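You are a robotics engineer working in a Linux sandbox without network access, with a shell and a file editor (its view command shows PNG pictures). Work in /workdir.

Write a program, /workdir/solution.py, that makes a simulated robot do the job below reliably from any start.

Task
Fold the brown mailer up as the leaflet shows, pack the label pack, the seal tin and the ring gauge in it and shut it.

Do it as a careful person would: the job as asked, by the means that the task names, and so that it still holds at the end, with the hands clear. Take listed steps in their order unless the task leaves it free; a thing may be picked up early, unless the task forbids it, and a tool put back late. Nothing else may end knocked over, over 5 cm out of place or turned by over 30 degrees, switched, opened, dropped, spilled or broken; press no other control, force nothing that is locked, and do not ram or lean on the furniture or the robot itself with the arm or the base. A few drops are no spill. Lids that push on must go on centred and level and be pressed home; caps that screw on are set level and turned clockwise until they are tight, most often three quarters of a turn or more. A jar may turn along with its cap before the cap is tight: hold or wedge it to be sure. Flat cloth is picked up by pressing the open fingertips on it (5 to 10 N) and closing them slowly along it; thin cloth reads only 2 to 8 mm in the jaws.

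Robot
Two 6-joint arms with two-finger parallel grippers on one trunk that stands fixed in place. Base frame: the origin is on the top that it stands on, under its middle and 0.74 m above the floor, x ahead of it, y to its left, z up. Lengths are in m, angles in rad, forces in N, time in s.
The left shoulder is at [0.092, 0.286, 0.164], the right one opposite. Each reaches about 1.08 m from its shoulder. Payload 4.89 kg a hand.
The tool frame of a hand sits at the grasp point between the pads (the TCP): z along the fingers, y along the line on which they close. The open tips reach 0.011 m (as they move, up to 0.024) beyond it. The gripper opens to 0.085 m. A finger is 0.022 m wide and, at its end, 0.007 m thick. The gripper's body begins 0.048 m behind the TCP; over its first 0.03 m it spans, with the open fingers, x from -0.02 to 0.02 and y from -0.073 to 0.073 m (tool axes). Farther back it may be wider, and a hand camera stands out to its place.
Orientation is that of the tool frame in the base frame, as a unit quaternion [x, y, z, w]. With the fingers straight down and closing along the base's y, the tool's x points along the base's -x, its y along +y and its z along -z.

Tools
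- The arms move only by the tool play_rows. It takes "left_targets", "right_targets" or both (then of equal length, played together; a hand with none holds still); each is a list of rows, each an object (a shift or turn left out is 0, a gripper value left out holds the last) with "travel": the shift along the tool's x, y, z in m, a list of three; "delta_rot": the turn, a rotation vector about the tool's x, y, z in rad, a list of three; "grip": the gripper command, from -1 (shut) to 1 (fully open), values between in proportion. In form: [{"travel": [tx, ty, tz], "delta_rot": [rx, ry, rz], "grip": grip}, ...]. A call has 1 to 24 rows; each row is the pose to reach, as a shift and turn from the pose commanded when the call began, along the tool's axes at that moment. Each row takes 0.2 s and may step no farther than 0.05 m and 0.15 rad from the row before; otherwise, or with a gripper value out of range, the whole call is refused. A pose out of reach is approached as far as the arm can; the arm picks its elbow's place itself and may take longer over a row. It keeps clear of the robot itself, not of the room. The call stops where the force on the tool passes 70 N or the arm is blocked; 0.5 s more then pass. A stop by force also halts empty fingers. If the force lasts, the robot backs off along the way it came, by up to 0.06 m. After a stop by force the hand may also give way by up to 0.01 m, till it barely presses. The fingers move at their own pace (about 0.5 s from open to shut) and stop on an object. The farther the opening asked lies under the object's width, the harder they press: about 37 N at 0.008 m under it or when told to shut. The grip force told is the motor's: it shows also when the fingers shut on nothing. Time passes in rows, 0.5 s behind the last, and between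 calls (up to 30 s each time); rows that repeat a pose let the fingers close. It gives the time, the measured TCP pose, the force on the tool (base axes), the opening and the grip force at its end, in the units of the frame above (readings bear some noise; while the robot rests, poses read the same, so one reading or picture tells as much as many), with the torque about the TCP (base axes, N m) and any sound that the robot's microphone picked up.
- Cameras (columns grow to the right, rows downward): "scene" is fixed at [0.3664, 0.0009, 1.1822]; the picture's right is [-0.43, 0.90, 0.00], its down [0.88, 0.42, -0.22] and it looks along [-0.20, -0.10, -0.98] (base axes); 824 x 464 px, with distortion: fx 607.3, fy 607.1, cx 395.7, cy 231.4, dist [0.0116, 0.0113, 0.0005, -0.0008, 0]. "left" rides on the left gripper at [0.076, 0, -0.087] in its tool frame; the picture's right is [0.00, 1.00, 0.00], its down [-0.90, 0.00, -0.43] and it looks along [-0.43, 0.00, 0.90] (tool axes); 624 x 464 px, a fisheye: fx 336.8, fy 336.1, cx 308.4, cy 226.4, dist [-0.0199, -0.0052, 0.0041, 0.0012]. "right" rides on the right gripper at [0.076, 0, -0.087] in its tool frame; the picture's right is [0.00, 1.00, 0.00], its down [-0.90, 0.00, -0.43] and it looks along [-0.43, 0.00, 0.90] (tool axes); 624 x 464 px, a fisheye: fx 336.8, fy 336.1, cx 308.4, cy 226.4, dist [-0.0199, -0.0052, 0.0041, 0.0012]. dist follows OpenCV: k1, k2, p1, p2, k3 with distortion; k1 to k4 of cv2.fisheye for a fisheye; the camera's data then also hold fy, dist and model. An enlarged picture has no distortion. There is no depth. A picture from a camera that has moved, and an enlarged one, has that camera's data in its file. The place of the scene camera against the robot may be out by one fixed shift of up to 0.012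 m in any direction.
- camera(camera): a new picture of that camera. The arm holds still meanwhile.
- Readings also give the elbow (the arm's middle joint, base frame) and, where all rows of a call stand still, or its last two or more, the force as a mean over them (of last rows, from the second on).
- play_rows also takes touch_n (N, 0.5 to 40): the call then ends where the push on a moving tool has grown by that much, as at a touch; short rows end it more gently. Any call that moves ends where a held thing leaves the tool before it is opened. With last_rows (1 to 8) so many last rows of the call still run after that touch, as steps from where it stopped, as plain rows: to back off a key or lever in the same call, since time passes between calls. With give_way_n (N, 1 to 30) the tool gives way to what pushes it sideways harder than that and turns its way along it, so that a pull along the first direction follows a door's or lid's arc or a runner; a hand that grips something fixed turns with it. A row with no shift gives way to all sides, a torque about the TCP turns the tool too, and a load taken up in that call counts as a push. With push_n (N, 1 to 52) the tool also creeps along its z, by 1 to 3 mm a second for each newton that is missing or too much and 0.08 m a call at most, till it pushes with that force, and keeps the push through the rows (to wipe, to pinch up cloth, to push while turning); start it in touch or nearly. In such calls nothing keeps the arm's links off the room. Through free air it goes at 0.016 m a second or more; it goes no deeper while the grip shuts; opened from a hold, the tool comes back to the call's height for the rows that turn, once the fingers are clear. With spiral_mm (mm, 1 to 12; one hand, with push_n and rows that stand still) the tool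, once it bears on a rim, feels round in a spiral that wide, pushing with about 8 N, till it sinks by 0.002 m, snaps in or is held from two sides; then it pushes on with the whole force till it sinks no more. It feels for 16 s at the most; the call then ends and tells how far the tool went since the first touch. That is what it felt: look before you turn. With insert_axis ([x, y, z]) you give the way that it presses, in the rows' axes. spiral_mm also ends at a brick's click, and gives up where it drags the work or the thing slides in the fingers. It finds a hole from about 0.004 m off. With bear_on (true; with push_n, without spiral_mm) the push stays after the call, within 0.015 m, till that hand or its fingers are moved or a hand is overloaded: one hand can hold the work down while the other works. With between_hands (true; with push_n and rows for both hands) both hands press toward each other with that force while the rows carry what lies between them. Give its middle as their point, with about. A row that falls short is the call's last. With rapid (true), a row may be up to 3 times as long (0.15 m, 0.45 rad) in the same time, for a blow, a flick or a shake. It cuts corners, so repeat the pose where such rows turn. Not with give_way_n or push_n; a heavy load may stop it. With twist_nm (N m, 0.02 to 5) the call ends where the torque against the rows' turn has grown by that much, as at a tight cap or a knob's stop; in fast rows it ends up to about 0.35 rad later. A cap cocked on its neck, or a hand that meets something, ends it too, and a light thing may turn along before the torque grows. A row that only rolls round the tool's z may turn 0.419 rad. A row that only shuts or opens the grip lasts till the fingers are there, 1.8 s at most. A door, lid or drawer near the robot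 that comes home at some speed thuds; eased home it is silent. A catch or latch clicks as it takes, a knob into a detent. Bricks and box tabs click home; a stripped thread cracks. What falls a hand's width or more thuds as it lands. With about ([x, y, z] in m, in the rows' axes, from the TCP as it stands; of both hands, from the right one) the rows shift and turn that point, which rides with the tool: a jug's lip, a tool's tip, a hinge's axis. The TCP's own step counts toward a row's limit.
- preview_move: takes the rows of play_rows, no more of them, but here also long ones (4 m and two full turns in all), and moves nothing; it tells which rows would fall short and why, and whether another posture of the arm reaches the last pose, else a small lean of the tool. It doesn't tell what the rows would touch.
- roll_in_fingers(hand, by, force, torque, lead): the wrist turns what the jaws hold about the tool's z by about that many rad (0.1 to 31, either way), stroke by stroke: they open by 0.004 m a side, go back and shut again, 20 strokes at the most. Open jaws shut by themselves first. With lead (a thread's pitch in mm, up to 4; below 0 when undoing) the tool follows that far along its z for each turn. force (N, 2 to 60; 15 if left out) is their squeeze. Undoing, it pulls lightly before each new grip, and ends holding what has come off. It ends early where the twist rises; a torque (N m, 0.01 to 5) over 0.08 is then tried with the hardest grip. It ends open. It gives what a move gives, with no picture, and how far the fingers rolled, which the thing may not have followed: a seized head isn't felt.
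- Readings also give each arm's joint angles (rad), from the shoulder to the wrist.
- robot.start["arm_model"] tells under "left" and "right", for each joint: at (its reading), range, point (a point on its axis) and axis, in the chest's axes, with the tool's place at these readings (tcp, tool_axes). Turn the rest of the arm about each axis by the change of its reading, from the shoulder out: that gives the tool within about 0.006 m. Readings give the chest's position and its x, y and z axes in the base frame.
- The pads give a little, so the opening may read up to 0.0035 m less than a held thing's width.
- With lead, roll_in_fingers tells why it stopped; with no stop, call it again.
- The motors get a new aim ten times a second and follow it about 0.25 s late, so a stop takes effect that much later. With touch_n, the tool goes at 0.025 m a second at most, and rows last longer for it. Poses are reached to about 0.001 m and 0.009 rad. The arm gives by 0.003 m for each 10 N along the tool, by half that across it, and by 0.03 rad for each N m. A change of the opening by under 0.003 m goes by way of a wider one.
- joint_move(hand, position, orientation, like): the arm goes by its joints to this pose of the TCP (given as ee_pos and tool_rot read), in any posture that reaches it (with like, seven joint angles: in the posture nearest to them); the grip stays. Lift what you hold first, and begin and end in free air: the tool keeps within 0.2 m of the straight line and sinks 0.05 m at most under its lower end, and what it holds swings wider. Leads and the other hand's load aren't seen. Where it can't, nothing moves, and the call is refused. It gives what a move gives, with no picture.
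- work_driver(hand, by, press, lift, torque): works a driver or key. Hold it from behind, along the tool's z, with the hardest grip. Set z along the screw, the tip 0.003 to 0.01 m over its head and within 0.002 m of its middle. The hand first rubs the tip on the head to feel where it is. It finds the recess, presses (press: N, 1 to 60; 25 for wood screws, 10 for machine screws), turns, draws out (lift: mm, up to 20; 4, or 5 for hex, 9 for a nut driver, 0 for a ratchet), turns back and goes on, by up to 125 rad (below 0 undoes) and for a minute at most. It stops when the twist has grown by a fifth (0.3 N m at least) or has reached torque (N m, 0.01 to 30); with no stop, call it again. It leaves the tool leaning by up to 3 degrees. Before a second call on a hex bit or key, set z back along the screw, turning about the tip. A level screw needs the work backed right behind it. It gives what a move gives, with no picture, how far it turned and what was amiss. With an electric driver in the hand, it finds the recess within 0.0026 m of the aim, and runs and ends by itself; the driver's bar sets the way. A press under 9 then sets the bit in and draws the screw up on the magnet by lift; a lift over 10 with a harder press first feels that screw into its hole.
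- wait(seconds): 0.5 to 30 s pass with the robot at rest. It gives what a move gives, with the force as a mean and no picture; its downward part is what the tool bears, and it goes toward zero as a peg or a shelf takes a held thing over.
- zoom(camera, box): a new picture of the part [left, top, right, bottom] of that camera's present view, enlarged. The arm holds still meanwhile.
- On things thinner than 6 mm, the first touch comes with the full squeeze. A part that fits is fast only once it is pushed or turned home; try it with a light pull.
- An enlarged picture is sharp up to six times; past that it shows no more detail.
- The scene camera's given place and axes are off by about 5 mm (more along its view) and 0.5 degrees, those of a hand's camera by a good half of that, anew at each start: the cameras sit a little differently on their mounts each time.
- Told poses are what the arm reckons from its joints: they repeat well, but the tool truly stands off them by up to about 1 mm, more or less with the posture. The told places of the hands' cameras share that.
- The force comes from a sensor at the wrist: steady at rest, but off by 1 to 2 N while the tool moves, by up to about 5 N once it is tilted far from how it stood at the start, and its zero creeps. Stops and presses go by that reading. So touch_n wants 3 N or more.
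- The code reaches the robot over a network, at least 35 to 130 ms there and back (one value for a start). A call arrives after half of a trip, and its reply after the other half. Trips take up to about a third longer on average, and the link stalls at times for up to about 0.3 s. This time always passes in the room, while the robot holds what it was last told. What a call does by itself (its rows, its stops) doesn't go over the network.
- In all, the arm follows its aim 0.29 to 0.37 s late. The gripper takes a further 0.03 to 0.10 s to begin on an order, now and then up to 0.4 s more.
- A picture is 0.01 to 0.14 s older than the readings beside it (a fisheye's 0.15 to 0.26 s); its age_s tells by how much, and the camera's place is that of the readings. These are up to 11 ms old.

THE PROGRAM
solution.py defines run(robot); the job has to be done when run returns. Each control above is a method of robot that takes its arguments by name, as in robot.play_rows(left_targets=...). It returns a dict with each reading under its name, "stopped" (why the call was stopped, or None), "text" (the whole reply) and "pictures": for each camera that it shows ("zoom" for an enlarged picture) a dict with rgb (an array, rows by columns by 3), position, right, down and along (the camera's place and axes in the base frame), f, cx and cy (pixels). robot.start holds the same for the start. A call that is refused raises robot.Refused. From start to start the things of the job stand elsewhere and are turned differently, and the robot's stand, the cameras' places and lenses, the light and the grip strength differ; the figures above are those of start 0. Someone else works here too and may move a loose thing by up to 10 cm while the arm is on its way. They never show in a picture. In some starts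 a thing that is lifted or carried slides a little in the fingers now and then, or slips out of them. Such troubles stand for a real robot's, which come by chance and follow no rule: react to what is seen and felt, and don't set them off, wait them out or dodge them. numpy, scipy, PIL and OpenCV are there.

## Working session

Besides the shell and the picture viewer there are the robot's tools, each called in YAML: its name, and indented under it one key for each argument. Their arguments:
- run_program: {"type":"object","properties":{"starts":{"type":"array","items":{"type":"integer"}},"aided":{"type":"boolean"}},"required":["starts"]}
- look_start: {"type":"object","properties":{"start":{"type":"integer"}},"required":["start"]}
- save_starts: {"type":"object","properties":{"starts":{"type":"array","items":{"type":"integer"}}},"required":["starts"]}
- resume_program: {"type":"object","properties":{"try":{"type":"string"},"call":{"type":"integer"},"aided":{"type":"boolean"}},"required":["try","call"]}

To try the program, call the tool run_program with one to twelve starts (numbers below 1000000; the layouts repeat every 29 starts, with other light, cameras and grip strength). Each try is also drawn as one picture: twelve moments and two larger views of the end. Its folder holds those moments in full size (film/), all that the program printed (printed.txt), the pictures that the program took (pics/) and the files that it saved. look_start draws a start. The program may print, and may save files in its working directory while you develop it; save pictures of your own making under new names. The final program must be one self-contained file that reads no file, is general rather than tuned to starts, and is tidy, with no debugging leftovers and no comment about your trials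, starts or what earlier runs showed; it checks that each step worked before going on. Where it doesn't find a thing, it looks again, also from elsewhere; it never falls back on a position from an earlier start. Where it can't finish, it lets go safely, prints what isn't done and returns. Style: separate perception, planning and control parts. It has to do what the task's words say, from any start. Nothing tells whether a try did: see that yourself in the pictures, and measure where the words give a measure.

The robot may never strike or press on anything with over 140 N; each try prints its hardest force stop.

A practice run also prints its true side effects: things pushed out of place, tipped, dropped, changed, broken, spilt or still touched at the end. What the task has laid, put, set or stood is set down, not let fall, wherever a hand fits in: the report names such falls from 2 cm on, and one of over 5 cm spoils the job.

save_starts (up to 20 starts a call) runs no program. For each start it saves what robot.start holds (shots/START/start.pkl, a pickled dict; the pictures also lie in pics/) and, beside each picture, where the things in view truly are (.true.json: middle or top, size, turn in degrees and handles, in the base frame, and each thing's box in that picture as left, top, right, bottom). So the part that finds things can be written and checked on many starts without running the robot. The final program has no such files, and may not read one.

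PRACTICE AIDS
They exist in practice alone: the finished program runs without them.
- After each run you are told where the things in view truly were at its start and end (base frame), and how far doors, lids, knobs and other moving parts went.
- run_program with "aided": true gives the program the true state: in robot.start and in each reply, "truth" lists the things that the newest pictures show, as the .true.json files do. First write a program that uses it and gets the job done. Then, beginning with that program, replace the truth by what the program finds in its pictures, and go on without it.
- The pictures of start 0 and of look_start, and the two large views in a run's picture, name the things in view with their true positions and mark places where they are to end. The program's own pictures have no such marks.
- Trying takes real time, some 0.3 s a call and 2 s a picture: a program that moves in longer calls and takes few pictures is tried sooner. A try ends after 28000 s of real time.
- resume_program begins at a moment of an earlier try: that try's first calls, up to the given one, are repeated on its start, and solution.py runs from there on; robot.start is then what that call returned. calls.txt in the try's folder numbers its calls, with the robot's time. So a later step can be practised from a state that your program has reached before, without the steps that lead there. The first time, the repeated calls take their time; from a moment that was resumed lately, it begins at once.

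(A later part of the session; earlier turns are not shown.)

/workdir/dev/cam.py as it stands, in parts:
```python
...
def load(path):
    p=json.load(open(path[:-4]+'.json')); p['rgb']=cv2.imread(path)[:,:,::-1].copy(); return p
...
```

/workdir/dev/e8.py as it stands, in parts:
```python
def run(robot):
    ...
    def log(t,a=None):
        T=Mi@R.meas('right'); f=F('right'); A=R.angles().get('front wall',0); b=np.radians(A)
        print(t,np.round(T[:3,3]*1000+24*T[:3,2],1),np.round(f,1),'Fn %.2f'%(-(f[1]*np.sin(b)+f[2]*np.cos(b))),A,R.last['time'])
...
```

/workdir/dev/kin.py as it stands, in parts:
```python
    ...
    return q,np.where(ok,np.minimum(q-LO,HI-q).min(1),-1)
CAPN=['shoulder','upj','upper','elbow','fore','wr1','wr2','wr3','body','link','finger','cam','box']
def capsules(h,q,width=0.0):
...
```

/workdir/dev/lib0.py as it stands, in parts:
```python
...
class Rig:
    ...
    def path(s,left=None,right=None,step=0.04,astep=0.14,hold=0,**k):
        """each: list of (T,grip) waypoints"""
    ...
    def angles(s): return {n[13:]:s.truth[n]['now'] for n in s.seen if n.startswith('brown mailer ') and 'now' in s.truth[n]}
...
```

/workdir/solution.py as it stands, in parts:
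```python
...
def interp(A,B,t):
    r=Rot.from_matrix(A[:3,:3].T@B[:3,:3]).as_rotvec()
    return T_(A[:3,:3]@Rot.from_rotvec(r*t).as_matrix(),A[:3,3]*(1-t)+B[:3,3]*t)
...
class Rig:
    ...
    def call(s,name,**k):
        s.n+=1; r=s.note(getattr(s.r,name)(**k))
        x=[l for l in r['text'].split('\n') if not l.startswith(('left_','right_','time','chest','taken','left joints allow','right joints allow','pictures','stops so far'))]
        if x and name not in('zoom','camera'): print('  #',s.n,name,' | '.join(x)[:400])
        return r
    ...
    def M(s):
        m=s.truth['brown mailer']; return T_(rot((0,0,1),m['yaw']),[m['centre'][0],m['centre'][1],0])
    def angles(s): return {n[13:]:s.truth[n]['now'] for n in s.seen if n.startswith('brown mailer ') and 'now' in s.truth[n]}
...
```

View /workdir/view/a.png

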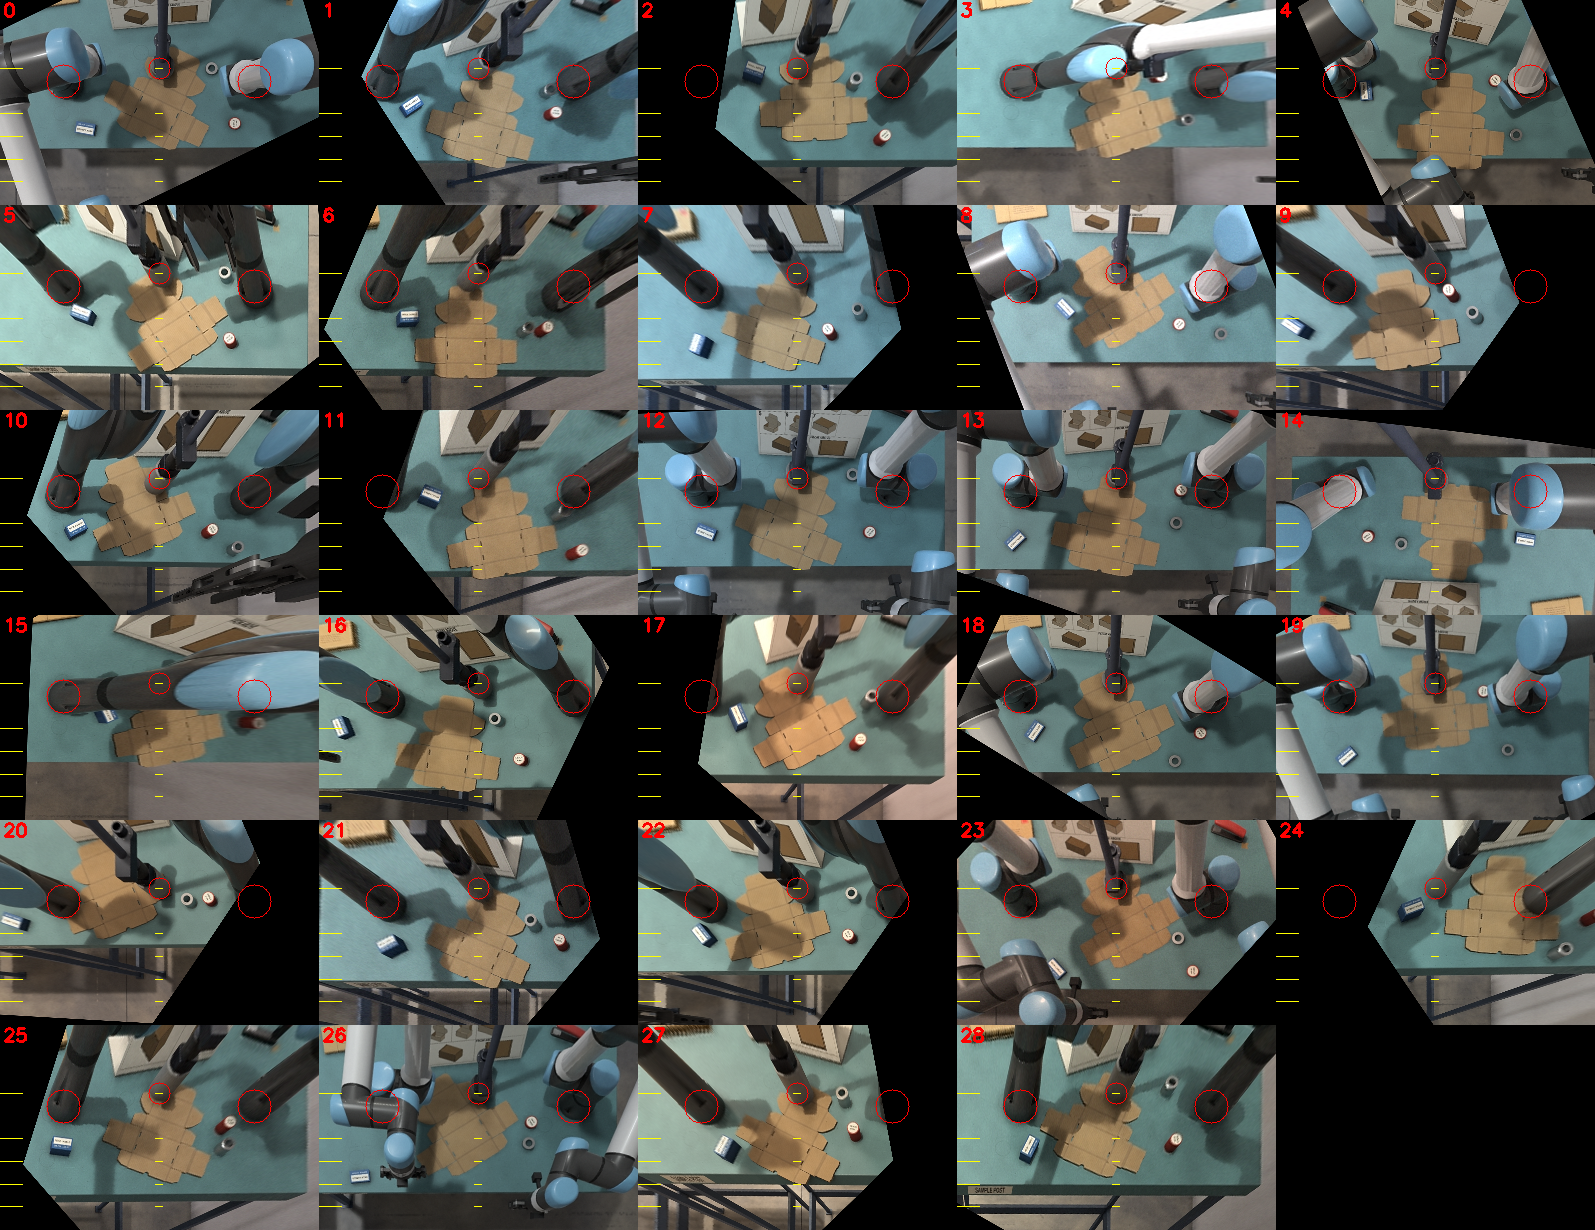

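```bash
mkdir -p /workdir/src; cd /workdir; cat > src/a_model.py <<'E'
"""Fold the mailer, pack the three things in it and shut it.

Lengths are in mm and angles in degrees, except for joint angles and at the robot's interface.
The box frame lies under the middle of the mailer's floor: X to the box's right, Y towards the lid.
The parts of this file: models, perception, planning, control, the job.
"""
import itertools
from collections import namedtuple

import cv2
import numpy as np
from scipy.optimize import least_squares
from scipy.sparse.csgraph import dijkstra
from scipy.spatial.transform import Rotation

# ======================================================================================
# Models: frames, the card, the arms
# ======================================================================================

HANDS = ('left', 'right')
OTHER = {'left': 'right', 'right': 'left'}
SIDES = {'left': -1, 'right': 1}
UP = np.array([0.0, 0.0, 1.0])


class Failed(Exception):
    """A step could not be planned or did not work."""


def pose(rotation=np.eye(3), position=(0, 0, 0)):
    """4x4 frame(s) from rotation(s) and position(s)."""
    rotation, position = np.asarray(rotation, float), np.asarray(position, float)
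    frame = np.zeros(np.broadcast_shapes(rotation.shape[:-2], position.shape[:-1]) + (4, 4))
    frame[..., :3, :3], frame[..., :3, 3], frame[..., 3, 3] = rotation, position, 1
    return frame


def turn(axis, angle):
    return Rotation.from_rotvec(np.radians(angle) * np.asarray(axis, float)).as_matrix()


def flat_pose(x, y, yaw):
    return pose(turn(UP, yaw), (x, y, 0))


def yaw_of(frame):
    return np.degrees(np.arctan2(frame[1, 0], frame[0, 0]))


def apply(frame, points):
    return np.asarray(points, float) @ frame[:3, :3].T + frame[:3, 3]


def shifted(frame, by):
    return pose(frame[..., :3, :3], frame[..., :3, 3] + by)


def apart(a, b):
    """Distance and angle (rad) between two frames."""
    return np.linalg.norm(a[:3, 3] - b[:3, 3]), Rotation.from_matrix(a[:3, :3].T @ b[:3, :3]).magnitude()


def between(a, b, share):
    spin = Rotation.from_matrix(a[:3, :3].T @ b[:3, :3]).as_rotvec()
    return pose(a[:3, :3] @ Rotation.from_rotvec(spin * share).as_matrix(),
                a[:3, 3] + (b[:3, 3] - a[:3, 3]) * share)


# ---- the card ----

CARD = 3.0
Panel = namedtuple('Panel', 'parent out hinge outline')  # out: from the hinge to the free edge


def rectangle(x0, x1, y0, y1):
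    return [(x0, y0), (x1, y0), (x1, y1), (x0, y1)]


def cut_panels():
    """The blank as it lies flat, each panel after its parent."""
    panels = {
        'floor': (None, (0, 0), 0, rectangle(-93.3, 93.3, -56.5, 56.5)),
        'front wall': ('floor', (0, -1), 56.5, rectangle(-90, 90, -123, -56.5)),
        'back wall': ('floor', (0, 1), 56.5, rectangle(-90, 90, 56.5, 123.5)),
        'lid': ('back wall', (0, 1), 123.5, rectangle(-82, 82, 123.5, 233)),
        'tuck flap': ('lid', (0, 1), 233, [(-77, 233), (77, 233), (77, 273), (71.1, 287.1), (57, 293),
                                           (-57, 293), (-71.1, 287.1), (-77, 273)]),
    }
    ear = np.array([(90, 59.5), (141.5, 59.5), (141.5, 105), (118, 119), (90, 121)])
    wing = [(82, 126), (104, 131), (122, 143), (134, 158), (139.5, 172), (139.5, 205), (82, 226)]
    for side, sign in SIDES.items():
        for name, parent, hinge, outline in (
                ('front ear', 'front wall', 90, ear * (1, -1)),
                ('back ear', 'back wall', 90, ear),
                ('lid wing', 'lid', 82, wing),
                ('outer wall', 'floor', 93.3, rectangle(93.3, 160.3, -57.5, 57.5)),
                ('wall top', f'{side} outer wall', 160.3, rectangle(160.3, 167.1, -54, 54)),
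                ('inner wall', f'{side} wall top', 167.1, rectangle(167.1, 231, -51, 51))):
            panels[f'{side} {name}'] = (parent, (sign, 0), hinge, np.array(outline) * (sign, 1))
    return {name: Panel(parent, np.array([*out, 0.0]), hinge, np.array(outline, float))
            for name, (parent, out, hinge, outline) in panels.items()}


def edge_lines(outline):
    """Outward normals and offsets of a convex outline's edges."""
    run = np.roll(outline, -1, 0) - outline
    normals = run[:, ::-1] * (1, -1) / np.linalg.norm(run, axis=1)[:, None]
    normals *= np.sign(((outline - outline.mean(0)) * normals).sum(1))[:, None]
    return normals, (normals * outline).sum(1)


PANELS = cut_panels()
EDGES = {name: edge_lines(panel.outline) for name, panel in PANELS.items()}


def panel_frames(angles):
    """For each panel, the frame that takes its points on the flat blank to the box frame."""
    frames = {'floor': np.eye(4)}
    for name, panel in PANELS.items():
        if panel.parent:
            spin = turn(np.cross(panel.out, UP), angles.get(name, 0))
            pivot = panel.out * panel.hinge + UP * CARD / 2
            frames[name] = frames[panel.parent] @ pose(spin, pivot - spin @ pivot)
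    return frames


def rest_angle(fold, held=True):
    """Where a crease springs back to from this fold, at once or after being held."""
    return max(0.0, (0.63 if held else 0.53) * (fold - 8))


# ---- the arms: the right one is the mirror image of the left ----

SHOULDER = np.array([60.0, 420.0, 164.0])
JOINT_LOW = np.array([-2.967, -1.658, 0.035, -1.152, -2.967, -3.054])
JOINT_HIGH = np.array([2.967, 1.955, 2.862, 4.765, 2.967, 3.054])
UPPER_ARM, FOREARM, WRIST_DROP, WRIST_OFFSET, TOOL_LENGTH = 425.0, 392.0, 100.0, 134.0, 242.0
MIRROR = {'left': np.array([1.0, 1, 1]), 'right': np.array([1.0, -1, 1])}
MAX_OPENING = 85.0


def arm_points(hand, joints):
    """Joint places and link directions for rows of joint angles."""
    q = np.atleast_2d(joints).T[..., None]
    out = np.cos(q[0]) * (1, 0, 0) - np.sin(q[0]) * (0, 1, 0)
    side = np.cross(UP, out)
    upper = np.sin(q[1]) * out + np.cos(q[1]) * UP
    fore = np.sin(q[1] + q[2]) * out + np.cos(q[1] + q[2]) * UP
    drop = np.cos(q[1] + q[2] - q[3]) * out - np.sin(q[1] + q[2] - q[3]) * UP
    z = -np.cos(q[4]) * side - np.sin(q[4]) * np.cross(drop, side)
    x = -np.cos(q[5]) * drop + np.sin(q[5]) * np.cross(z, drop)
    elbow = SHOULDER + UPPER_ARM * upper - 7 * side
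    wrist1 = elbow + FOREARM * fore
    wrist2 = wrist1 - (WRIST_OFFSET - 7) * side
    wrist3 = wrist2 + WRIST_DROP * drop
    points = dict(base=SHOULDER + 0 * side, side=side, upper=upper, fore=fore, drop=drop, z=z, x=x,
                  shoulder=SHOULDER - 138 * side, elbow=elbow, wrist1=wrist1, wrist2=wrist2,
                  wrist3=wrist3, tcp=wrist3 + TOOL_LENGTH * z)
    points = {name: value * MIRROR[hand] for name, value in points.items()}
    points['y'] = np.cross(points['z'], points['x'])
    return points


def tool_poses(hand, joints):
    p = arm_points(hand, joints)
    return pose(np.stack([p['x'], p['y'], p['z']], -1), p['tcp'])


def joints_for(hand, poses):
    """Elbow-up joint angles for tool poses, and their distance from the joint limits (< 0: none)."""
    poses = np.reshape(poses, (-1, 4, 4))
    x, z, tcp = (poses[:, :3, i] * MIRROR[hand] for i in (0, 2, 3))
    wrist = tcp - TOOL_LENGTH * z - SHOULDER
    radius = np.hypot(wrist[:, 0], wrist[:, 1])
    pan = -np.arctan2(wrist[:, 1], wrist[:, 0]) - np.arcsin(np.clip(WRIST_OFFSET / radius, -1, 1))
    pan = (pan + np.pi) % (2 * np.pi) - np.pi
    out = np.stack([np.cos(pan), -np.sin(pan), 0 * pan], 1)
    side = np.cross(UP, out)
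    swing = np.arccos(np.clip(-(z * side).sum(1), -0.9999, 0.9999))
    drop = np.cross(z, side) / np.sin(swing)[:, None]
    reach = wrist - WRIST_DROP * drop
    ahead, above = (reach * out).sum(1), reach[:, 2]
    cosine = (ahead ** 2 + above ** 2 - UPPER_ARM ** 2 - FOREARM ** 2) / (2 * UPPER_ARM * FOREARM)
    elbow = np.arccos(np.clip(cosine, -1, 1))
    lift = np.arctan2(ahead, above) - np.arctan2(FOREARM * np.sin(elbow), UPPER_ARM + FOREARM * np.cos(elbow))
    pitch = (lift + elbow - np.arctan2(-drop[:, 2], (drop * out).sum(1)) + 1.335) % (2 * np.pi) - 1.335
    roll = np.arctan2((x * np.cross(z, drop)).sum(1), -(x * drop).sum(1))
    joints = np.stack([pan, lift, elbow, pitch, swing, roll], 1)
    room = np.minimum(joints - JOINT_LOW, JOINT_HIGH - joints).min(1)
    room = np.minimum(room, np.sin(swing) - 0.25)
    return joints, np.where((radius > WRIST_OFFSET + 5) & (abs(cosine) < 1), room, -1)


def arm_capsules(p):
    """The links as capsules (starts, ends, radii), from the base to the hand."""
    side, x, y, z, tcp = p['side'], p['x'], p['y'], p['z'], p['tcp']
    starts, ends, radii = zip(
        (p['base'] - 100 * UP, p['base'] + 20 * UP, 60),
        (p['shoulder'] - 20 * side, p['shoulder'] + 100 * side, 60),
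        (p['shoulder'], p['shoulder'] + 400 * p['upper'], 50),
        (p['elbow'] - 140 * side, p['elbow'] - 20 * side, 55),
        (p['elbow'] + 10 * p['fore'], p['wrist1'], 38),
        (p['wrist1'] + 20 * side, p['wrist1'] - 120 * side, 40),
        (p['wrist2'] - 10 * p['drop'], p['wrist2'] + 110 * p['drop'], 40),
        (p['wrist3'] - 20 * z, p['wrist3'] + 80 * z, 40),
        (tcp - 150 * z, tcp - 100 * z, 40),
        (tcp - 65 * z - 45 * y, tcp - 65 * z + 45 * y, 20),
        (tcp - 40 * z, tcp + 12 * z, 13),
        (tcp - 100 * z + 76 * x, tcp - 115 * z + 40 * x, 18),
        (tcp - 98 * z - 40 * x, tcp - 110 * z - 40 * x, 20))
    return np.stack(starts, 1), np.stack(ends, 1), np.array(radii, float)


MAST = (np.array([[(0, 0, -20), (-70, 0, 95), (-3, 0, 100), (-68, 0, 400.0)]]),
        np.array([[(0, 0, 30), (45, 0, 95), (-68, 0, 400), (-170, 0, 760.0)]]), np.array([50, 30, 20, 20.0]))
OWN_PAIRS = np.array([(i, j) for i in range(5) for j in range(i + 4, 13)]).T


def tip_reach(opening):
    """How far the fingertips stand beyond the TCP."""
    return np.sqrt(57.15 ** 2 - (opening / 2 - 5) ** 2) - 32.8


def hand_spheres(opening):
    """The hand as spheres in the tool frame: rows of x, y, z, radius."""
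    half, tip = opening / 2, tip_reach(opening)
    inner = np.array([half + 7.7, tip - 44.3])
    outer = inner + (17.9, -6.5)
    swing = np.arccos((half - 5) / 57.15) - 0.855
    knuckle = (30.6, -83.5) + 31.7 * np.array([np.cos(swing - 0.12), np.sin(swing - 0.12)])
    finger = [(x, half + 3.5, tip - depth, 4.5) for x in (-6.5, 0, 6.5) for depth in (4.5, 13, 22, 32)]
    finger += [(0, half + 7, tip - depth, 6.5) for depth in (13, 23, 33)]
    finger += [(x, *point, 7) for x in (-6.5, 6.5) for point in np.linspace(outer, knuckle, 4)]
    finger += [(x, *point, 7) for x in (-12, 12) for point in np.linspace(inner, (12.7, -77), 4)]
    finger += [(0, *(inner + outer) / 2 + (0, 5), 9), (0, *(knuckle + (30.6, -83.5)) / 2, 12)]
    body = [(0, y, -84, 20) for y in (-20, 0, 20)] + [(0, 0, z, 39) for z in (-118, -150, -185, -220, -255)]
    body += [(78, y, -97, 16) for y in (-8, 8)] + [(50, 0, -112, 16), (-39, 0, -98, 19), (-39, 0, -120, 19)]
    return np.vstack([finger, np.array(finger) * (1, -1, 1, 1), body])


SHUT_TIP = np.array([(x * a, y * b, z) for x, y, z in ((11, 5.7, 24), (7, 12.7, 17.7))
                     for a in (-1, 1) for b in (-1, 1)])


class World:
    """What the program believes: the box, the table's edge, loose things and the arms."""

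    def __init__(self):
        self.box = None
        self.angles = dict.fromkeys(PANELS, 0.0)
        self.table_edge = np.inf
        self.things = {}
        self.joints = {}
        self.opening = {}
E
cat > src/c_plan.py <<'E'

# ======================================================================================
# Planning
# ======================================================================================

ROOMY = 6.0  # more slack than this is no better
# One pose of a stroke: the tool's rotations to choose from (box frame), the TCP's place and an extra
# cost for each, the opening, the creases' angles then, and the panels that the fingers may touch.
Key = namedtuple('Key', 'rotations places cost opening angles touching')


def segment_gaps(a, b, c, d):
    """Distances between the segments a-b and c-d."""
    def dot(p, q):
        return np.einsum('...i,...i', p, q)
    u, v, w = b - a, d - c, a - c
    uu, uv, vv, uw, vw = dot(u, u), dot(u, v), dot(v, v), dot(u, w), dot(v, w)
    s = np.clip((uv * vw - vv * uw) / np.maximum(uu * vv - uv * uv, 1e-6), 0, 1)
    t = np.clip((uv * s + vw) / vv, 0, 1)
    s = np.clip((uv * t - uw) / uu, 0, 1)
    return np.linalg.norm(w + s[..., None] * u - t[..., None] * v, axis=-1)


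def capsule_gap(mine, theirs):
    gaps = segment_gaps(mine[0][:, :, None], mine[1][:, :, None], theirs[0][:, None], theirs[1][:, None])
    return (gaps - mine[2][:, None] - theirs[2]).min((1, 2))


def robot_slack(world, hand, points, with_other):
    """Room to spare between an arm and the rest of the robot."""
    starts, ends, radii = mine = arm_capsules(points)
    i, j = OWN_PAIRS
    own = segment_gaps(starts[:, i], ends[:, i], starts[:, j], ends[:, j]) - radii[i] - radii[j]
    theirs = arm_capsules(arm_points(OTHER[hand], world.joints[OTHER[hand]]))
    if not with_other:
        theirs = theirs[0][:, :1], theirs[1][:, :1], theirs[2][:1]
    return 0.5 * np.min([own.min(1) - 43, capsule_gap(mine, MAST) - 10, capsule_gap(mine, theirs) - 20], 0)


def room_slack(world, points, opening, angles, touching):
    """Room to spare between an arm and the card, the table and the loose things."""
    spheres = hand_spheres(opening)
    from_tip = tip_reach(opening) - spheres[:, 2]
    axes = np.stack([points['x'], points['y'], points['z']], 1)
    wrist = [points['wrist2'], points['wrist1'], (points['wrist2'] + points['wrist3']) / 2,
             (points['wrist1'] + points['wrist2']) / 2]
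    wrist += [points['wrist1'] - back * points['fore'] for back in (55, 110, 165, 220)]
    centres = np.concatenate([spheres[:, :3] @ axes + points['tcp'][:, None], np.stack(wrist, 1)], 1)
    centres = centres.astype(np.float32)
    from_tip = np.append(from_tip, [300] * len(wrist))
    reach = np.append(spheres[:, 3], [48] * len(wrist)) + np.clip(0.1 * from_tip - 4, -2, 8)
    fingers = from_tip < 40
    over_table = (centres[..., 0] < world.table_edge + 15 + reach) & ~(fingers & ('table' in touching))
    gaps = np.where(over_table, centres[..., 2], np.inf)
    for name, thing in world.things.items():
        beside = np.linalg.norm(centres[..., :2] - thing.place, axis=-1) - thing.radius
        gap = np.hypot(np.maximum(beside, 0), np.maximum(centres[..., 2] - thing.height, 0))
        gaps = np.minimum(gaps, np.where(fingers & (name in touching), np.inf, gap))
    if world.box is not None:
        for name, frame in panel_frames(angles).items():
            local = apply(np.linalg.inv(world.box @ frame), centres).astype(np.float32)
            off = abs(local[..., 2] - CARD / 2)
            near = (off < reach + 30) & ~(fingers & (name in touching))
            normals, offsets = EDGES[name]
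            beside = np.maximum((local[near][:, :2] @ normals.T - offsets).max(1), 0)
            gaps[near] = np.minimum(gaps[near], np.hypot(beside, off[near]) - CARD / 2)
    return np.minimum((gaps - reach).min(1), 25)


def slack(world, hand, joints, opening, angles=None, touching=(), with_other=True):
    """Room to spare for rows of joint angles; below 0 is too near."""
    points = arm_points(hand, joints)
    room = robot_slack(world, hand, points, with_other)
    free = room > 0
    if free.any():
        points = {name: value[free] for name, value in points.items()}
        room[free] = np.minimum(room[free], room_slack(world, points, opening, angles or world.angles, touching))
    return room


def leaning(leans, rolls):
    """Rotations of a downward tool: its wrist leans towards each (X, Y), its x axis points at each roll."""
    rotations = [turn((-y, x, 0), 1) @ turn(UP, roll) for x, y in leans for roll in rolls]
    return np.array(rotations) @ np.diag([1.0, -1, -1])


LEANS = [(x, y) for x in range(-70, 71, 10) for y in range(-70, 71, 10) if np.hypot(x, y) < 73]
ANY_WAY = leaning(LEANS, range(0, 360, 15))


def lean_cost(rotations, lean, weight):
    """Grows as the tool's axis strays from the given lean; weight is the cost at about 30 degrees."""
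    return weight * 7.5 * (1 - rotations[:, :, 2] @ leaning([lean], [0])[0][:, 2])


def tip_places(rotations, point, normal, gap=0.0):
    """TCP places at which the shut fingertips stand by gap off a surface, their middle over point."""
    depth = -np.einsum('i,nij,kj->nk', normal, rotations, SHUT_TIP - (0, 0, 24)).min(1)
    return point + (depth + gap)[:, None] * normal - 24 * rotations[:, :, 2]


def plan_stroke(world, hand, keys, stiffness=25.0, with_other=True):
    """The cheapest chain of poses through the keys: its cost and the poses in the base frame."""
    best, last, layers = np.zeros(1), world.joints[hand][None], []
    for number, key in enumerate(keys):
        poses = world.box @ pose(key.rotations, key.places)
        joints, room = joints_for(hand, poses)
        moves = (joints ** 2).sum(1)[:, None] + (last ** 2).sum(1) - 2 * joints @ last.T
        steps = best + (moves * stiffness + 1e6 * (moves > 1.5) if number else 0.3 * moves)
        total = steps.min(1) + key.cost + 100 * np.clip(0.25 - room, 0, None) ** 2
        chosen = np.flatnonzero((room > 0.04) & (total < 1e5))
        chosen = chosen[np.argsort(total[chosen])[:1500]]
        spare = slack(world, hand, joints[chosen], key.opening, {**world.angles, **key.angles},
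                      key.touching, with_other) if len(chosen) else np.zeros(0)
        chosen, spare = chosen[spare > 0], spare[spare > 0]
        if not len(chosen):
            raise Failed(f'the {hand} hand has no room at pose {number + 1} of {len(keys)}')
        best, last = total[chosen] + 0.3 * np.clip(ROOMY - spare, 0, None) ** 2, joints[chosen]
        layers.append((poses[chosen], steps[chosen].argmin(1)))
    index, chain = best.argmin(), []
    for poses, came_from in reversed(layers):
        chain.insert(0, poses[index])
        index = came_from[index]
    return best.min(), chain


def plan_travel(world, hand, goal, opening):
    """A way through free air from where the arm is to a pose: legs of (poses, slack along them)."""
    start = tool_poses(hand, world.joints[hand])[0]
    random = np.random.default_rng(0)
    stops = [start, goal]
    for end in (start, goal):
        stops += [shifted(end, UP * rise - end[:3, 2] * back)
                  for rise in (0, 25, 70, 150, 260) for back in (0, 25, 70, 150) if rise or back]
        stops += [shifted(end, random.normal(0, spread, 3) + UP * spread / 2) for spread in (25, 70) * 25]
    for share in random.random(80):
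        stop = between(start, goal, share)
        stops.append(pose(turn(random.normal(0, 1, 3), 15) @ stop[:3, :3],
                          stop[:3, 3] + random.normal((80, 0, 140), 90)))
    joints, room = joints_for(hand, np.array(stops))
    joints[0] = world.joints[hand]
    spare = slack(world, hand, joints, opening)
    usable = np.flatnonzero(((room > 0.04) & (spare > 3)) | (np.arange(len(stops)) < 2))
    joints, spare, places = joints[usable], spare[usable], np.array(stops)[usable, :3, 3]
    lengths = (np.linalg.norm(places[:, None] - places, axis=-1)
               + 120 * np.linalg.norm(joints[:, None] - joints, axis=-1))
    costs, legs = lengths + 60, {}
    for _ in range(400):
        before, route = dijkstra(costs, indices=0, return_predecessors=True)[1], [1]
        while route[0] > 0:
            route.insert(0, before[route[0]])
        if route[0] < 0:
            break
        fresh = [leg for leg in zip(route, route[1:]) if leg not in legs]
        if not fresh:
            return [legs[leg] for leg in zip(route, route[1:])]
        for i, j in fresh:
            shares = np.linspace(0, 1, int(lengths[i, j] / 6) + 2)
            along = joints[i] + shares[:, None] * (joints[j] - joints[i])
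            room = slack(world, hand, along, opening)
            # Keep well clear, except close to an end that is itself tight.
            wanted = np.minimum(min(spare[i], 8) - 0.7 + 0.06 * lengths[i, j] * shares,
                                min(spare[j], 8) - 0.7 + 0.06 * lengths[i, j] * (1 - shares))
            legs[i, j] = tool_poses(hand, along), room
            if (room < np.minimum(wanted, 8)).any():
                costs[i, j] = costs[j, i] = 0
    raise Failed(f'the {hand} hand finds no way')
E
cat > src/d_control.py <<'E'

# ======================================================================================
# Control
# ======================================================================================

ROW_TIME = 0.2


class Arms:
    """Moves the hands along poses in the base frame and keeps the world's arms up to date."""

    def __init__(self, robot, world):
        self.robot, self.world, self.reading = robot, world, {}
        self.note(robot.start)
        self.aim = {hand: self.pose(hand) for hand in HANDS}
        self.asked = dict(world.opening)

    def note(self, reply):
        self.reading = {**{k: v for k, v in self.reading.items() if 'mean' not in k}, **reply}
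        for hand in HANDS:
            self.world.joints[hand] = np.delete(self.reading[f'{hand}_joint angles'], 2)
            self.world.opening[hand] = np.clip(1000 * self.reading[f'{hand}_grip_width'], 0, MAX_OPENING)
        return reply

    def pose(self, hand):
        return pose(Rotation.from_quat(self.reading[f'{hand}_tool_rot']).as_matrix(),
                    1000 * np.array(self.reading[f'{hand}_ee_pos']))

    def force(self, hand):
        return np.array(self.reading.get(f'{hand}_mean force', self.reading[f'{hand}_ft_force']))

    def wait(self, seconds):
        self.note(self.robot.wait(seconds=seconds))

    def settle(self, hand):
        """Make the robot's commanded pose the known one; only in free air."""
        here = self.pose(hand)
        self.note(self.robot.joint_move(hand=hand, position=(here[:3, 3] / 1000).tolist(),
                                        orientation=Rotation.from_matrix(here[:3, :3]).as_quat().tolist(),
                                        like=list(self.reading[f'{hand}_joint angles'])))
        self.aim[hand] = here

    def play(self, hand, rows):
        """Play rows of (pose, opening); a stop or a row that falls short is a failure."""
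        for first in range(0, len(rows), 24):
            batch, back = rows[first:first + 24], np.linalg.inv(self.aim[hand])
            targets = [{'travel': ((back @ frame)[:3, 3] / 1000).tolist(),
                        'delta_rot': Rotation.from_matrix((back @ frame)[:3, :3]).as_rotvec().tolist(),
                        'grip': float(np.clip(2 * opening / MAX_OPENING - 1, -1, 1))} for frame, opening in batch]
            reply = self.note(self.robot.play_rows(**{f'{hand}_targets': targets}))
            self.aim[hand], self.asked[hand] = batch[-1]
            if reply['stopped'] or 'short' in reply['text'] or apart(self.pose(hand), self.aim[hand])[0] > 25:
                for each in HANDS if reply['stopped'] else (hand,):
                    self.aim[each] = self.pose(each)
                raise Failed(f"the {hand} hand was stopped: {reply['stopped'] or reply['text'].splitlines()[-1]}")

    def rows(self, start, stops, speed):
        """Rows that lead from start through the stops, all (pose, opening), at a speed in mm/s."""
        rows = []
        for (a, opening_a), (b, opening_b) in zip([start] + stops, stops):
            distance, angle = apart(a, b)
            count = int(np.ceil(max(distance / speed / ROW_TIME, angle / min(0.14, 0.003 * speed), 1e-3)))
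            rows += [(between(a, b, k / count), opening_a + (opening_b - opening_a) * k / count)
                     for k in range(1, count + 1)]
        return rows

    def move(self, hand, stops, speed=60, stay=0):
        """Go through poses or (pose, opening) pairs in straight lines, then stay for some rows."""
        pairs = []
        for stop in stops:
            pairs.append(stop if isinstance(stop, tuple) else (stop, pairs[-1][1] if pairs else self.asked[hand]))
        self.play(hand, self.rows((self.aim[hand], self.asked[hand]), pairs, speed) + pairs[-1:] * stay)

    def nudge(self, hand, by, speed=60, stay=0):
        self.move(hand, [shifted(self.aim[hand], by)], speed, stay)

    def grip(self, hand, opening):
        self.play(hand, [(self.aim[hand], opening)] * 2)

    def travel(self, hand, goal, opening=None):
        """Go through free air to a pose, slowly where there is little room."""
        now = self.world.opening[hand]
        if opening is not None and opening < now - 2:
            self.grip(hand, opening)
        legs = plan_travel(self.world, hand, goal, max(self.world.opening[hand], opening or 0))
        width = self.asked[hand] if opening is None else opening
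        rows, last = [], self.aim[hand]
        for poses, spare in legs:
            for k in range(1, len(poses)):
                distance, angle = apart(last, poses[min(k + 1, len(poses) - 1)])
                share = np.clip(spare[max(0, k - 4):k + 12].min() / 22, 0.3, 1)
                if k == len(poses) - 1 or distance > 44 * share or angle > 0.135 * share ** 0.5:
                    rows += self.rows((last, width), [(poses[k], width)], 240)
                    last = poses[k]
            rows.append(rows[-1])
        self.play(hand, rows[:-1] + [(goal, width)] * 2)

    def press(self, hand, direction, newtons, unloaded, most=14):
        """Creep along a direction until the hand pushes with this force; returns the way gone."""
        gone = 0.0
        while True:
            missing = newtons + (self.force(hand) - unloaded) @ direction
            if missing < 0.15 * newtons:
                return gone
            if gone >= most:
                raise Failed(f'the {hand} hand feels nothing where the card should be')
            step = float(np.clip(missing / 2.8, 0.8, 5))
            self.nudge(hand, direction * step, speed=10, stay=2)
            gone += step
E
```

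```text
(no output)
```

```bash
cd /workdir; cat > src/e_skills.py <<'E'

# ======================================================================================
# The job
# ======================================================================================

TIP_CLEAR = 1.0      # a fingertip that catches a flat edge stays this far above the table
OVERFOLD = 150       # from here a crease springs back to about a right angle


def family(crease):
    """A panel and all that hangs on it."""
    names = [crease]
    for name, panel in PANELS.items():
        if panel.parent in names:
            names.append(name)
    return tuple(names)


def push_key(world, crease, angle, spot, gap=0.0, lean=(0, 0), also=None):
    """The shut fingertips on the outer face of a flap folded to angle; spot is on the flat blank."""
    angles = {**(also or {}), crease: angle}
    frame = panel_frames({**world.angles, **angles})[crease]
    normal = -frame[:3, 2]
    along = ANY_WAY.transpose(0, 2, 1) @ normal
    give = 2.5 * along ** 2 @ (0.4, 1.0, 0.3)
    places = tip_places(ANY_WAY, apply(frame, (*spot, 0)), normal, gap or -give)
    cost = 60 * np.clip(0.3 + along[:, 2], 0, None) ** 2 + along[:, 1] ** 2 + lean_cost(ANY_WAY, lean, 0.5)
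    return Key(ANY_WAY, places, cost, 0, angles, family(crease) + (PANELS[crease].parent,))


def lift_keys(world, crease, edge, outward, folds):
    """An upright fingertip that bears on a flap's free edge and takes it up along its arc."""
    outward = np.array([*outward, 0.0]) / np.hypot(*outward)
    across = np.cross(UP, outward)[:2]
    heading = np.degrees(np.arctan2(outward[1], outward[0]))
    rotations = leaning([across * lean for lean in range(-20, 21, 5)], (heading, heading + 180))
    level = tip_places(rotations, UP * TIP_CLEAR, UP) + 11 * outward
    keys = []
    for fold in folds:
        frame = panel_frames({**world.angles, crease: fold})[crease]
        sink = np.interp(fold, (25, 60, 90), (0, 8, 16))
        point = apply(frame, (*edge, 0))
        if fold > 90:
            point = point - frame[:3, :3] @ PANELS[crease].out * sink
        else:
            point = point - UP * sink
        keys.append(Key(rotations, level + point, lean_cost(rotations, (0, 0), 8), 0, {crease: fold},
                        family(crease) + ('table',)))
    return keys


class Job:
    def __init__(self, robot):
        self.world = World()
        self.arms = Arms(robot, self.world)
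        self.eyes = Eyes(robot, self.arms, self.world)
        self.holding = None

    def along(self, direction):
        """A direction of the box frame in the base frame."""
        return self.world.box[:3, :3] @ np.asarray(direction, float)

    # ---- skills ----

    def plan_hold(self, hand, spot, lean, sweep):
        flat = [name for name, frame in panel_frames(self.world.angles).items() if frame[2, 2] > 0.99]
        places = tip_places(ANY_WAY, np.array([*spot, CARD]), UP)
        cost = lean_cost(ANY_WAY, lean, 3) + 30 * np.clip(0.8 + ANY_WAY[:, 2, 2], 0, None)
        keys = [Key(ANY_WAY, places, cost / len(sweep), 0, angles, (*flat, 'table')) for angles in sweep]
        cost, poses = plan_stroke(self.world, hand, keys, stiffness=1e7, with_other=False)
        return cost, poses[0]

    def hold(self, hand, at, newtons=24):
        """Press the blank on the table with the shut fingertips."""
        arms = self.arms
        arms.travel(hand, shifted(at, 14 * UP), 0)
        unloaded = arms.force(hand)
        arms.move(hand, [shifted(at, 3 * UP)], 40)
        arms.move(hand, [shifted(at, -4 * UP)], 10, stay=2)
        arms.press(hand, -UP, newtons, unloaded)
        self.holding = hand, at

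    def let_go(self):
        if self.holding:
            (hand, at), self.holding = self.holding, None
            self.arms.move(hand, [shifted(at, 2 * UP), shifted(at, 16 * UP)], 50)

    def catch_edge(self, hand, at, outward, newtons):
        """Bring a fingertip against a flat edge; returns the shift from the planned pose."""
        arms, inward = self.arms, -self.along((*outward, 0)) / np.hypot(*outward)
        before = shifted(at, -9 * inward)
        arms.travel(hand, shifted(before, 12 * UP), 0)
        arms.move(hand, [shifted(before, 2 * UP)], 40, stay=1)
        sag = UP * (arms.aim[hand][2, 3] - arms.pose(hand)[2, 3])
        unloaded = arms.force(hand)
        arms.move(hand, [shifted(before, sag), shifted(at, sag)], 14, stay=2)
        return sag + inward * arms.press(hand, inward, newtons, unloaded)

    def raise_front(self, worker):
        world, arms, holder, sign = self.world, self.arms, OTHER[worker], -SIDES[worker]
        crease = 'front wall'
        at = self.plan_hold(holder, (15 * sign, 25), (15 * sign, 25), [{crease: 0}, {crease: OVERFOLD}])[1]
        self.hold(holder, at, 28)
        spot = (-45 * sign, -106)
        lift = lift_keys(world, crease, (spot[0], -123), (0, -1), (0, 5, 10, 16, 23, 31, 40))
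        push = [push_key(world, crease, a, spot) for a in (60, 75, 90, 105, 120, 135, OVERFOLD)]
        back = [push_key(world, crease, a, spot, gap) for a, gap in ((130, 0), (110, 0), (90, 0), (80, 12))]
        poses = plan_stroke(world, worker, lift + push + back)[1]
        shift = self.catch_edge(worker, poses[0], (0, -1), 15); self.log('edge', shift)
        arms.move(worker, [shifted(p, shift) for p in poses[1:len(lift)]], 30); self.log('lifted')
        arms.move(worker, poses[len(lift):-len(back)], 50)
        arms.wait(8); self.log('over')
        arms.move(worker, poses[-len(back):], 60)
        world.angles[crease] = rest_angle(OVERFOLD); self.log('rest')
        self.let_go()

    def raise_back(self, worker):
        world, arms, holder, sign = self.world, self.arms, OTHER[worker], -SIDES[worker]
        crease = 'back wall'
        at = self.plan_hold(holder, (10 * sign, 0), (15 * sign, -20), [{crease: a} for a in (0, 90, 112)])[1]
        self.hold(holder, at, 24)
        edge, outward = (-sign * 114, 214.3), (-sign * 0.343, 0.939)
        lift = lift_keys(world, crease, edge, outward, (0, 2, 5, 9, 15, 22, 30, 40, 50, 60, 72, 85, 100, 115))
        poses = plan_stroke(world, worker, lift)[1]
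        shift = self.catch_edge(worker, poses[0], outward, 7); self.log('edge', shift)
        for part in (poses[1:4], poses[4:7], poses[7:10], poses[10:]):
            arms.move(worker, [shifted(p, shift) for p in part], 50); self.log('lifted')
        snap(self)
        arms.move(worker, [shifted(p, shift) for p in poses[-2:-6:-1]], 70)
        arms.nudge(worker, self.along((0, 10, 40))); self.log('rest')
        self.let_go()
E
cat > src/y_dev.py <<'E'

np.set_printoptions(precision=1, suppress=True, linewidth=200)
Thing = namedtuple('Thing', 'place radius height yaw')
TRUTH = {}
class Spy:
    def __init__(s, robot): s.r = robot; s.start = s.see(robot.start); s.n = 0; s.Refused = robot.Refused
    def see(s, r):
        t = r.get('truth')
        if t:
            s.seen = []
            for th in (t['things'] if isinstance(t, dict) else t): TRUTH[th['name']] = th; s.seen.append(th['name'])
        return r
    def __getattr__(s, name):
        def call(**k):
            s.n += 1; r = s.see(getattr(s.r, name)(**k))
            x = [l for l in r['text'].split('\n') if not l.startswith(('left_', 'right_', 'time', 'chest', 'taken', 'left joints allow', 'right joints allow', 'pictures', 'stops so far'))]
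            if x and name not in ('zoom', 'camera'): print('  #', s.n, name, ' | '.join(x)[:200])
            return r
        return call
def short(n): return ''.join(w[0] for w in n.split()) if n != 'lid' else 'lid'
def true_angles(): return {n: TRUTH['brown mailer ' + n]['now'] for n in PANELS if 'brown mailer ' + n in TRUTH and 'now' in TRUTH['brown mailer ' + n]}
class Eyes:
    def __init__(s, robot, arms, world): s.robot, s.arms, s.world = robot, arms, world
    def box(s):
        m = TRUTH['brown mailer']; s.world.box = flat_pose(m['centre'][0] * 1000, m['centre'][1] * 1000, m['yaw'])
    def angles(s): s.world.angles.update(true_angles())
    def things(s):
        for n, r in (('label pack', 50), ('seal tin', 27), ('ring gauge', 27)):
            if n in TRUTH: s.world.things[n] = Thing(np.array(TRUTH[n]['centre'][:2]) * 1000, r, 17, TRUTH[n]['yaw'])
LAST = {}
def log(job, tag, *more):
    a = job.arms; B = job.world.box; m = TRUTH['brown mailer']
    ch = {short(n): round(v) for n, v in true_angles().items() if abs(v - LAST.get(n, 0)) > 1.5}
    LAST.update({n: v for n, v in true_angles().items() if short(n) in ch})
    off = apply(np.linalg.inv(B), np.array(m['centre']) * 1000)
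    F = [np.round(B[:3, :3].T @ a.force(h)).astype(int).tolist() for h in HANDS]
    print(f"{a.robot.n} {a.reading['time']:.0f}s {tag}", *more, 'F', *[str(f).replace(' ', '') for f in F], ' '.join(f'{k}={v}' for k, v in ch.items()),
          *(('box', np.round(off).astype(int), round(m['yaw'] - yaw_of(B)), m['tilt']) if np.abs(off - (0, 0, 2)).max() > 1.6 or m['tilt'] or abs(m['yaw'] - yaw_of(B)) > 1 else ()))
Job.log = log
def snap(job, size=260, at=(0, 0, 60)):
    r = job.arms.robot
    if not hasattr(job, 'sc'): job.sc = r.start.get('pictures', {}).get('scene') or r.camera(camera='scene')['pictures']['scene']
    p = job.sc; d = apply(job.world.box, at) / 1000 - p['position']; z = d @ p['along']
    u = p['cx'] + p['f'] * (d @ p['right']) / z; v = p['cy'] + p['f'] * (d @ p['down']) / z; h = p['f'] * size / 1000 / z / 2
    r.zoom(camera='scene', box=[int(max(0, u - h * 1.77)), int(max(0, v - h)), int(min(824, u + h * 1.77)), int(min(464, v + h))])
def begin(robot, edge=400, angles=None):
    job = Job(Spy(robot)); job.world.table_edge = edge
    job.world.angles.update(angles or {}); job.eyes.box(); job.eyes.angles(); job.eyes.things()
    for h in HANDS: job.arms.settle(h)
    return job
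E
cat > dev/fake.py <<'E'
"""kinematic stand-in for the robot, to try the planning offline"""
import pickle, json, time, sys
def load_solution():
    g={}; exec(compile(open('/workdir/solution.py').read(),'solution.py','exec'),g); return g
class Fake:
    class Refused(Exception): pass
    def __init__(s,g,start,box=None):
        import numpy as np
        s.g=g; s.np=np; d=pickle.load(open(f'/workdir/shots/{start}/start.pkl','rb')); T={}
        for c in('scene','left','right'):
            for t in json.load(open(f'/workdir/shots/{start}/pics/000_{c}.true.json'))['things']: T[t['name']]=t
        T={k:v for k,v in T.items() if not k.startswith('brown mailer ')}
        if box: T['brown mailer'].update(centre=[box[0]/1000,box[1]/1000,.002],yaw=box[2])
        d['truth']=list(T.values()); s.start=d; s.state={k:v for k,v in d.items() if k!='pictures'}; s.state['text']=''; s.state['stopped']=None
        s.cmd={h:g['pose'](g['Rotation'].from_quat(d[h+'_tool_rot']).as_matrix(),1000*np.array(d[h+'_ee_pos'])) for h in g['HANDS']}
        s.trace=[]
        g['Arms'].press=lambda *a,**k:0.0
    def put(s,h,T):
        g=s.g; s.cmd[h]=T; q,room=g['joints_for'](h,T)
        if room[0]<0: print('   FAKE: out of range',h,q)
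        s.state.update({h+'_ee_pos':(T[:3,3]/1000).tolist(),h+'_tool_rot':g['Rotation'].from_matrix(T[:3,:3]).as_quat().tolist(),h+'_joint angles':s.np.insert(q[0],2,0).tolist()})
    def play_rows(s,**k):
        g=s.g; np=s.np
        for h in g['HANDS']:
            rows=k.get(h+'_targets')
            if rows:
                C=s.cmd[h]; prev=C
                for r in rows:
                    T=C@g['pose'](g['Rotation'].from_rotvec(r['delta_rot']).as_matrix(),1000*np.array(r['travel']))
                    d,a=g['apart'](prev,T); assert d<50 and a<0.15,(d,a); prev=T
                s.put(h,T); s.state[h+'_grip_width']=(rows[-1]['grip']+1)/2*0.085; s.state['time']+=0.2*len(rows)+0.7
        return dict(s.state)
    def joint_move(s,hand,position,orientation,like=None):
        s.put(hand,s.g['pose'](s.g['Rotation'].from_quat(orientation).as_matrix(),1000*s.np.array(position))); return dict(s.state)
    def wait(s,seconds): s.state['time']+=seconds; return dict(s.state)
    def zoom(s,**k): return dict(s.state)
    def camera(s,**k): return dict(s.state,pictures=s.start['pictures'])
if __name__=='__main__':
    g=load_solution(); t=time.time()
    box=[float(v) for v in sys.argv[2].split(',')] if len(sys.argv)>2 else None
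    g['FAKE']=True
    g['run'](Fake(g,int(sys.argv[1]),box)); print('cpu',round(time.time()-t,1))
E
cat > dev/r1.py <<'E'
def run(robot):
    job = begin(robot, 410)
    job.raise_front('right')
    job.eyes.box(); job.eyes.angles()
    job.raise_back('left')
    job.log('end')
E
cat > dev/B <<'E'
#!/bin/bash
cd /workdir; cat src/a_model.py src/c_plan.py src/d_control.py src/e_skills.py src/y_dev.py "$@" > solution.py; python3 -m py_compile solution.py
E
chmod +x dev/B; dev/B dev/r1.py; python3 dev/fake.py 6 2>&1 | tail -20
```

```text
13 31s over F [0,0,0] [0,0,0] 
  # 14 play_rows 
14 33s rest F [0,0,0] [0,0,0] 
  # 15 play_rows 
Traceback (most recent call last):
  File "/workdir/dev/fake.py", line 42, in <module>
    g['run'](Fake(g,int(sys.argv[1]),box)); print('cpu',round(time.time()-t,1))
    ~~~~~~~~^^^^^^^^^^^^^^^^^^^^^^^^^^^^^^
  File "solution.py", line 716, in run
    job.raise_back('left')
    ~~~~~~~~~~~~~~^^^^^^^^
  File "solution.py", line 650, in raise_back
    at = self.plan_hold(holder, (10 * sign, 0), (15 * sign, -20), [{crease: a} for a in (0, 90, 112)])[1]
         ~~~~~~~~~~~~~~^^^^^^^^^^^^^^^^^^^^^^^^^^^^^^^^^^^^^^^^^^^^^^^^^^^^^^^^^^^^^^^^^^^^^^^^^^^^^^^
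  File "solution.py", line 600, in plan_hold
    cost, poses = plan_stroke(self.world, hand, keys, stiffness=1e7, with_other=False)
                  ~~~~~~~~~~~^^^^^^^^^^^^^^^^^^^^^^^^^^^^^^^^^^^^^^^^^^^^^^^^^^^^^^^^^
  File "solution.py", line 371, in plan_stroke
    raise Failed(f'the {hand} hand has no room at pose {number + 1} of {len(keys)}')
Failed: the right hand has no room at pose 3 of 3
```

```bash
cd /workdir; sed -i "s/if x and name not in/if any(x) and name not in/" src/y_dev.py; cat > dev/a2.py <<'E'
import sys; sys.path.insert(0,'dev'); from fake import *
g=load_solution(); globals().update(g)
job=begin(Fake(g,6,(310,0,90)),410); job.world.angles['front wall']=89
for top in(100,112):
  for spot in((-10,0),(-10,-15),(-40,-10),(-70,-10),(-70,-25),(-80,10)):
    try:
        c,p=job.plan_hold('right',spot,(-15,-20),[{'back wall':a} for a in(0,90,top)]); R=job.world.box[:3,:3].T@p[:3,:3]; print(top,spot,round(c,1),np.degrees(np.arcsin(-R[:2,2])),R[:,0])
    except Failed as e: print(top,spot,e)
E
dev/B dev/r1.py; time python3 dev/a2.py
```

```text
100 (-10, 0) 2.5 [-19.6 -19.6] [-0.2 -0.9 -0.4]
100 (-10, -15) 4.3 [-19.9  -9.8] [-0.2 -0.9 -0.3]
100 (-40, -10) 11.6 [-29.8  -9.5] [-0.4 -0.8 -0.4]
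100 (-70, -10) 10.2 [-49.6  -8.8] [-0.2  1.  -0.1]
100 (-70, -25) 13.3 [-50.  -0.] [-0.2  1.  -0.2]
100 (-80, 10) 1.2 [-29.3 -19.1] [-0.5  0.9  0. ]
112 (-10, 0) the right hand has no room at pose 3 of 3
112 (-10, -15) the right hand has no room at pose 3 of 3
112 (-40, -10) the right hand has no room at pose 3 of 3
112 (-70, -10) 10.2 [-49.6  -8.8] [-0.2  1.  -0.1]
112 (-70, -25) 14.2 [-50.  -0.] [-0.2  1.  -0.2]
112 (-80, 10) 9.0 [-39.  -18.3] [-0.3  0.9  0.1]
real	0m4.076s
user	0m6.673s
sys	0m0.407s
```

```bash
cd /workdir; sed -i "s/for a in (0, 90, 112)/for a in (0, 90, 100)/; s/72, 85, 100, 115))/72, 85, 96, 106))/" src/e_skills.py; dev/B dev/r1.py; python3 dev/fake.py 6 2>&1 | tail -12;  python3 dev/fake.py 4 2>&1 | tail -3; python3 dev/fake.py 16 2>&1 | tail -3
```

```text
  File "/workdir/dev/fake.py", line 42, in <module>
    g['run'](Fake(g,int(sys.argv[1]),box)); print('cpu',round(time.time()-t,1))
    ~~~~~~~~^^^^^^^^^^^^^^^^^^^^^^^^^^^^^^
  File "solution.py", line 716, in run
    job.raise_back('left')
    ~~~~~~~~~~~~~~^^^^^^^^
  File "solution.py", line 654, in raise_back
    poses = plan_stroke(world, worker, lift)[1]
            ~~~~~~~~~~~^^^^^^^^^^^^^^^^^^^^^
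  File "solution.py", line 371, in plan_stroke
    raise Failed(f'the {hand} hand has no room at pose {number + 1} of {len(keys)}')
Failed: the left hand has no room at pose 11 of 14
  File "solution.py", line 371, in plan_stroke
    raise Failed(f'the {hand} hand has no room at pose {number + 1} of {len(keys)}')
Failed: the left hand has no room at pose 1 of 14
  File "solution.py", line 371, in plan_stroke
    raise Failed(f'the {hand} hand has no room at pose {number + 1} of {len(keys)}')
Failed: the left hand has no room at pose 8 of 14
```

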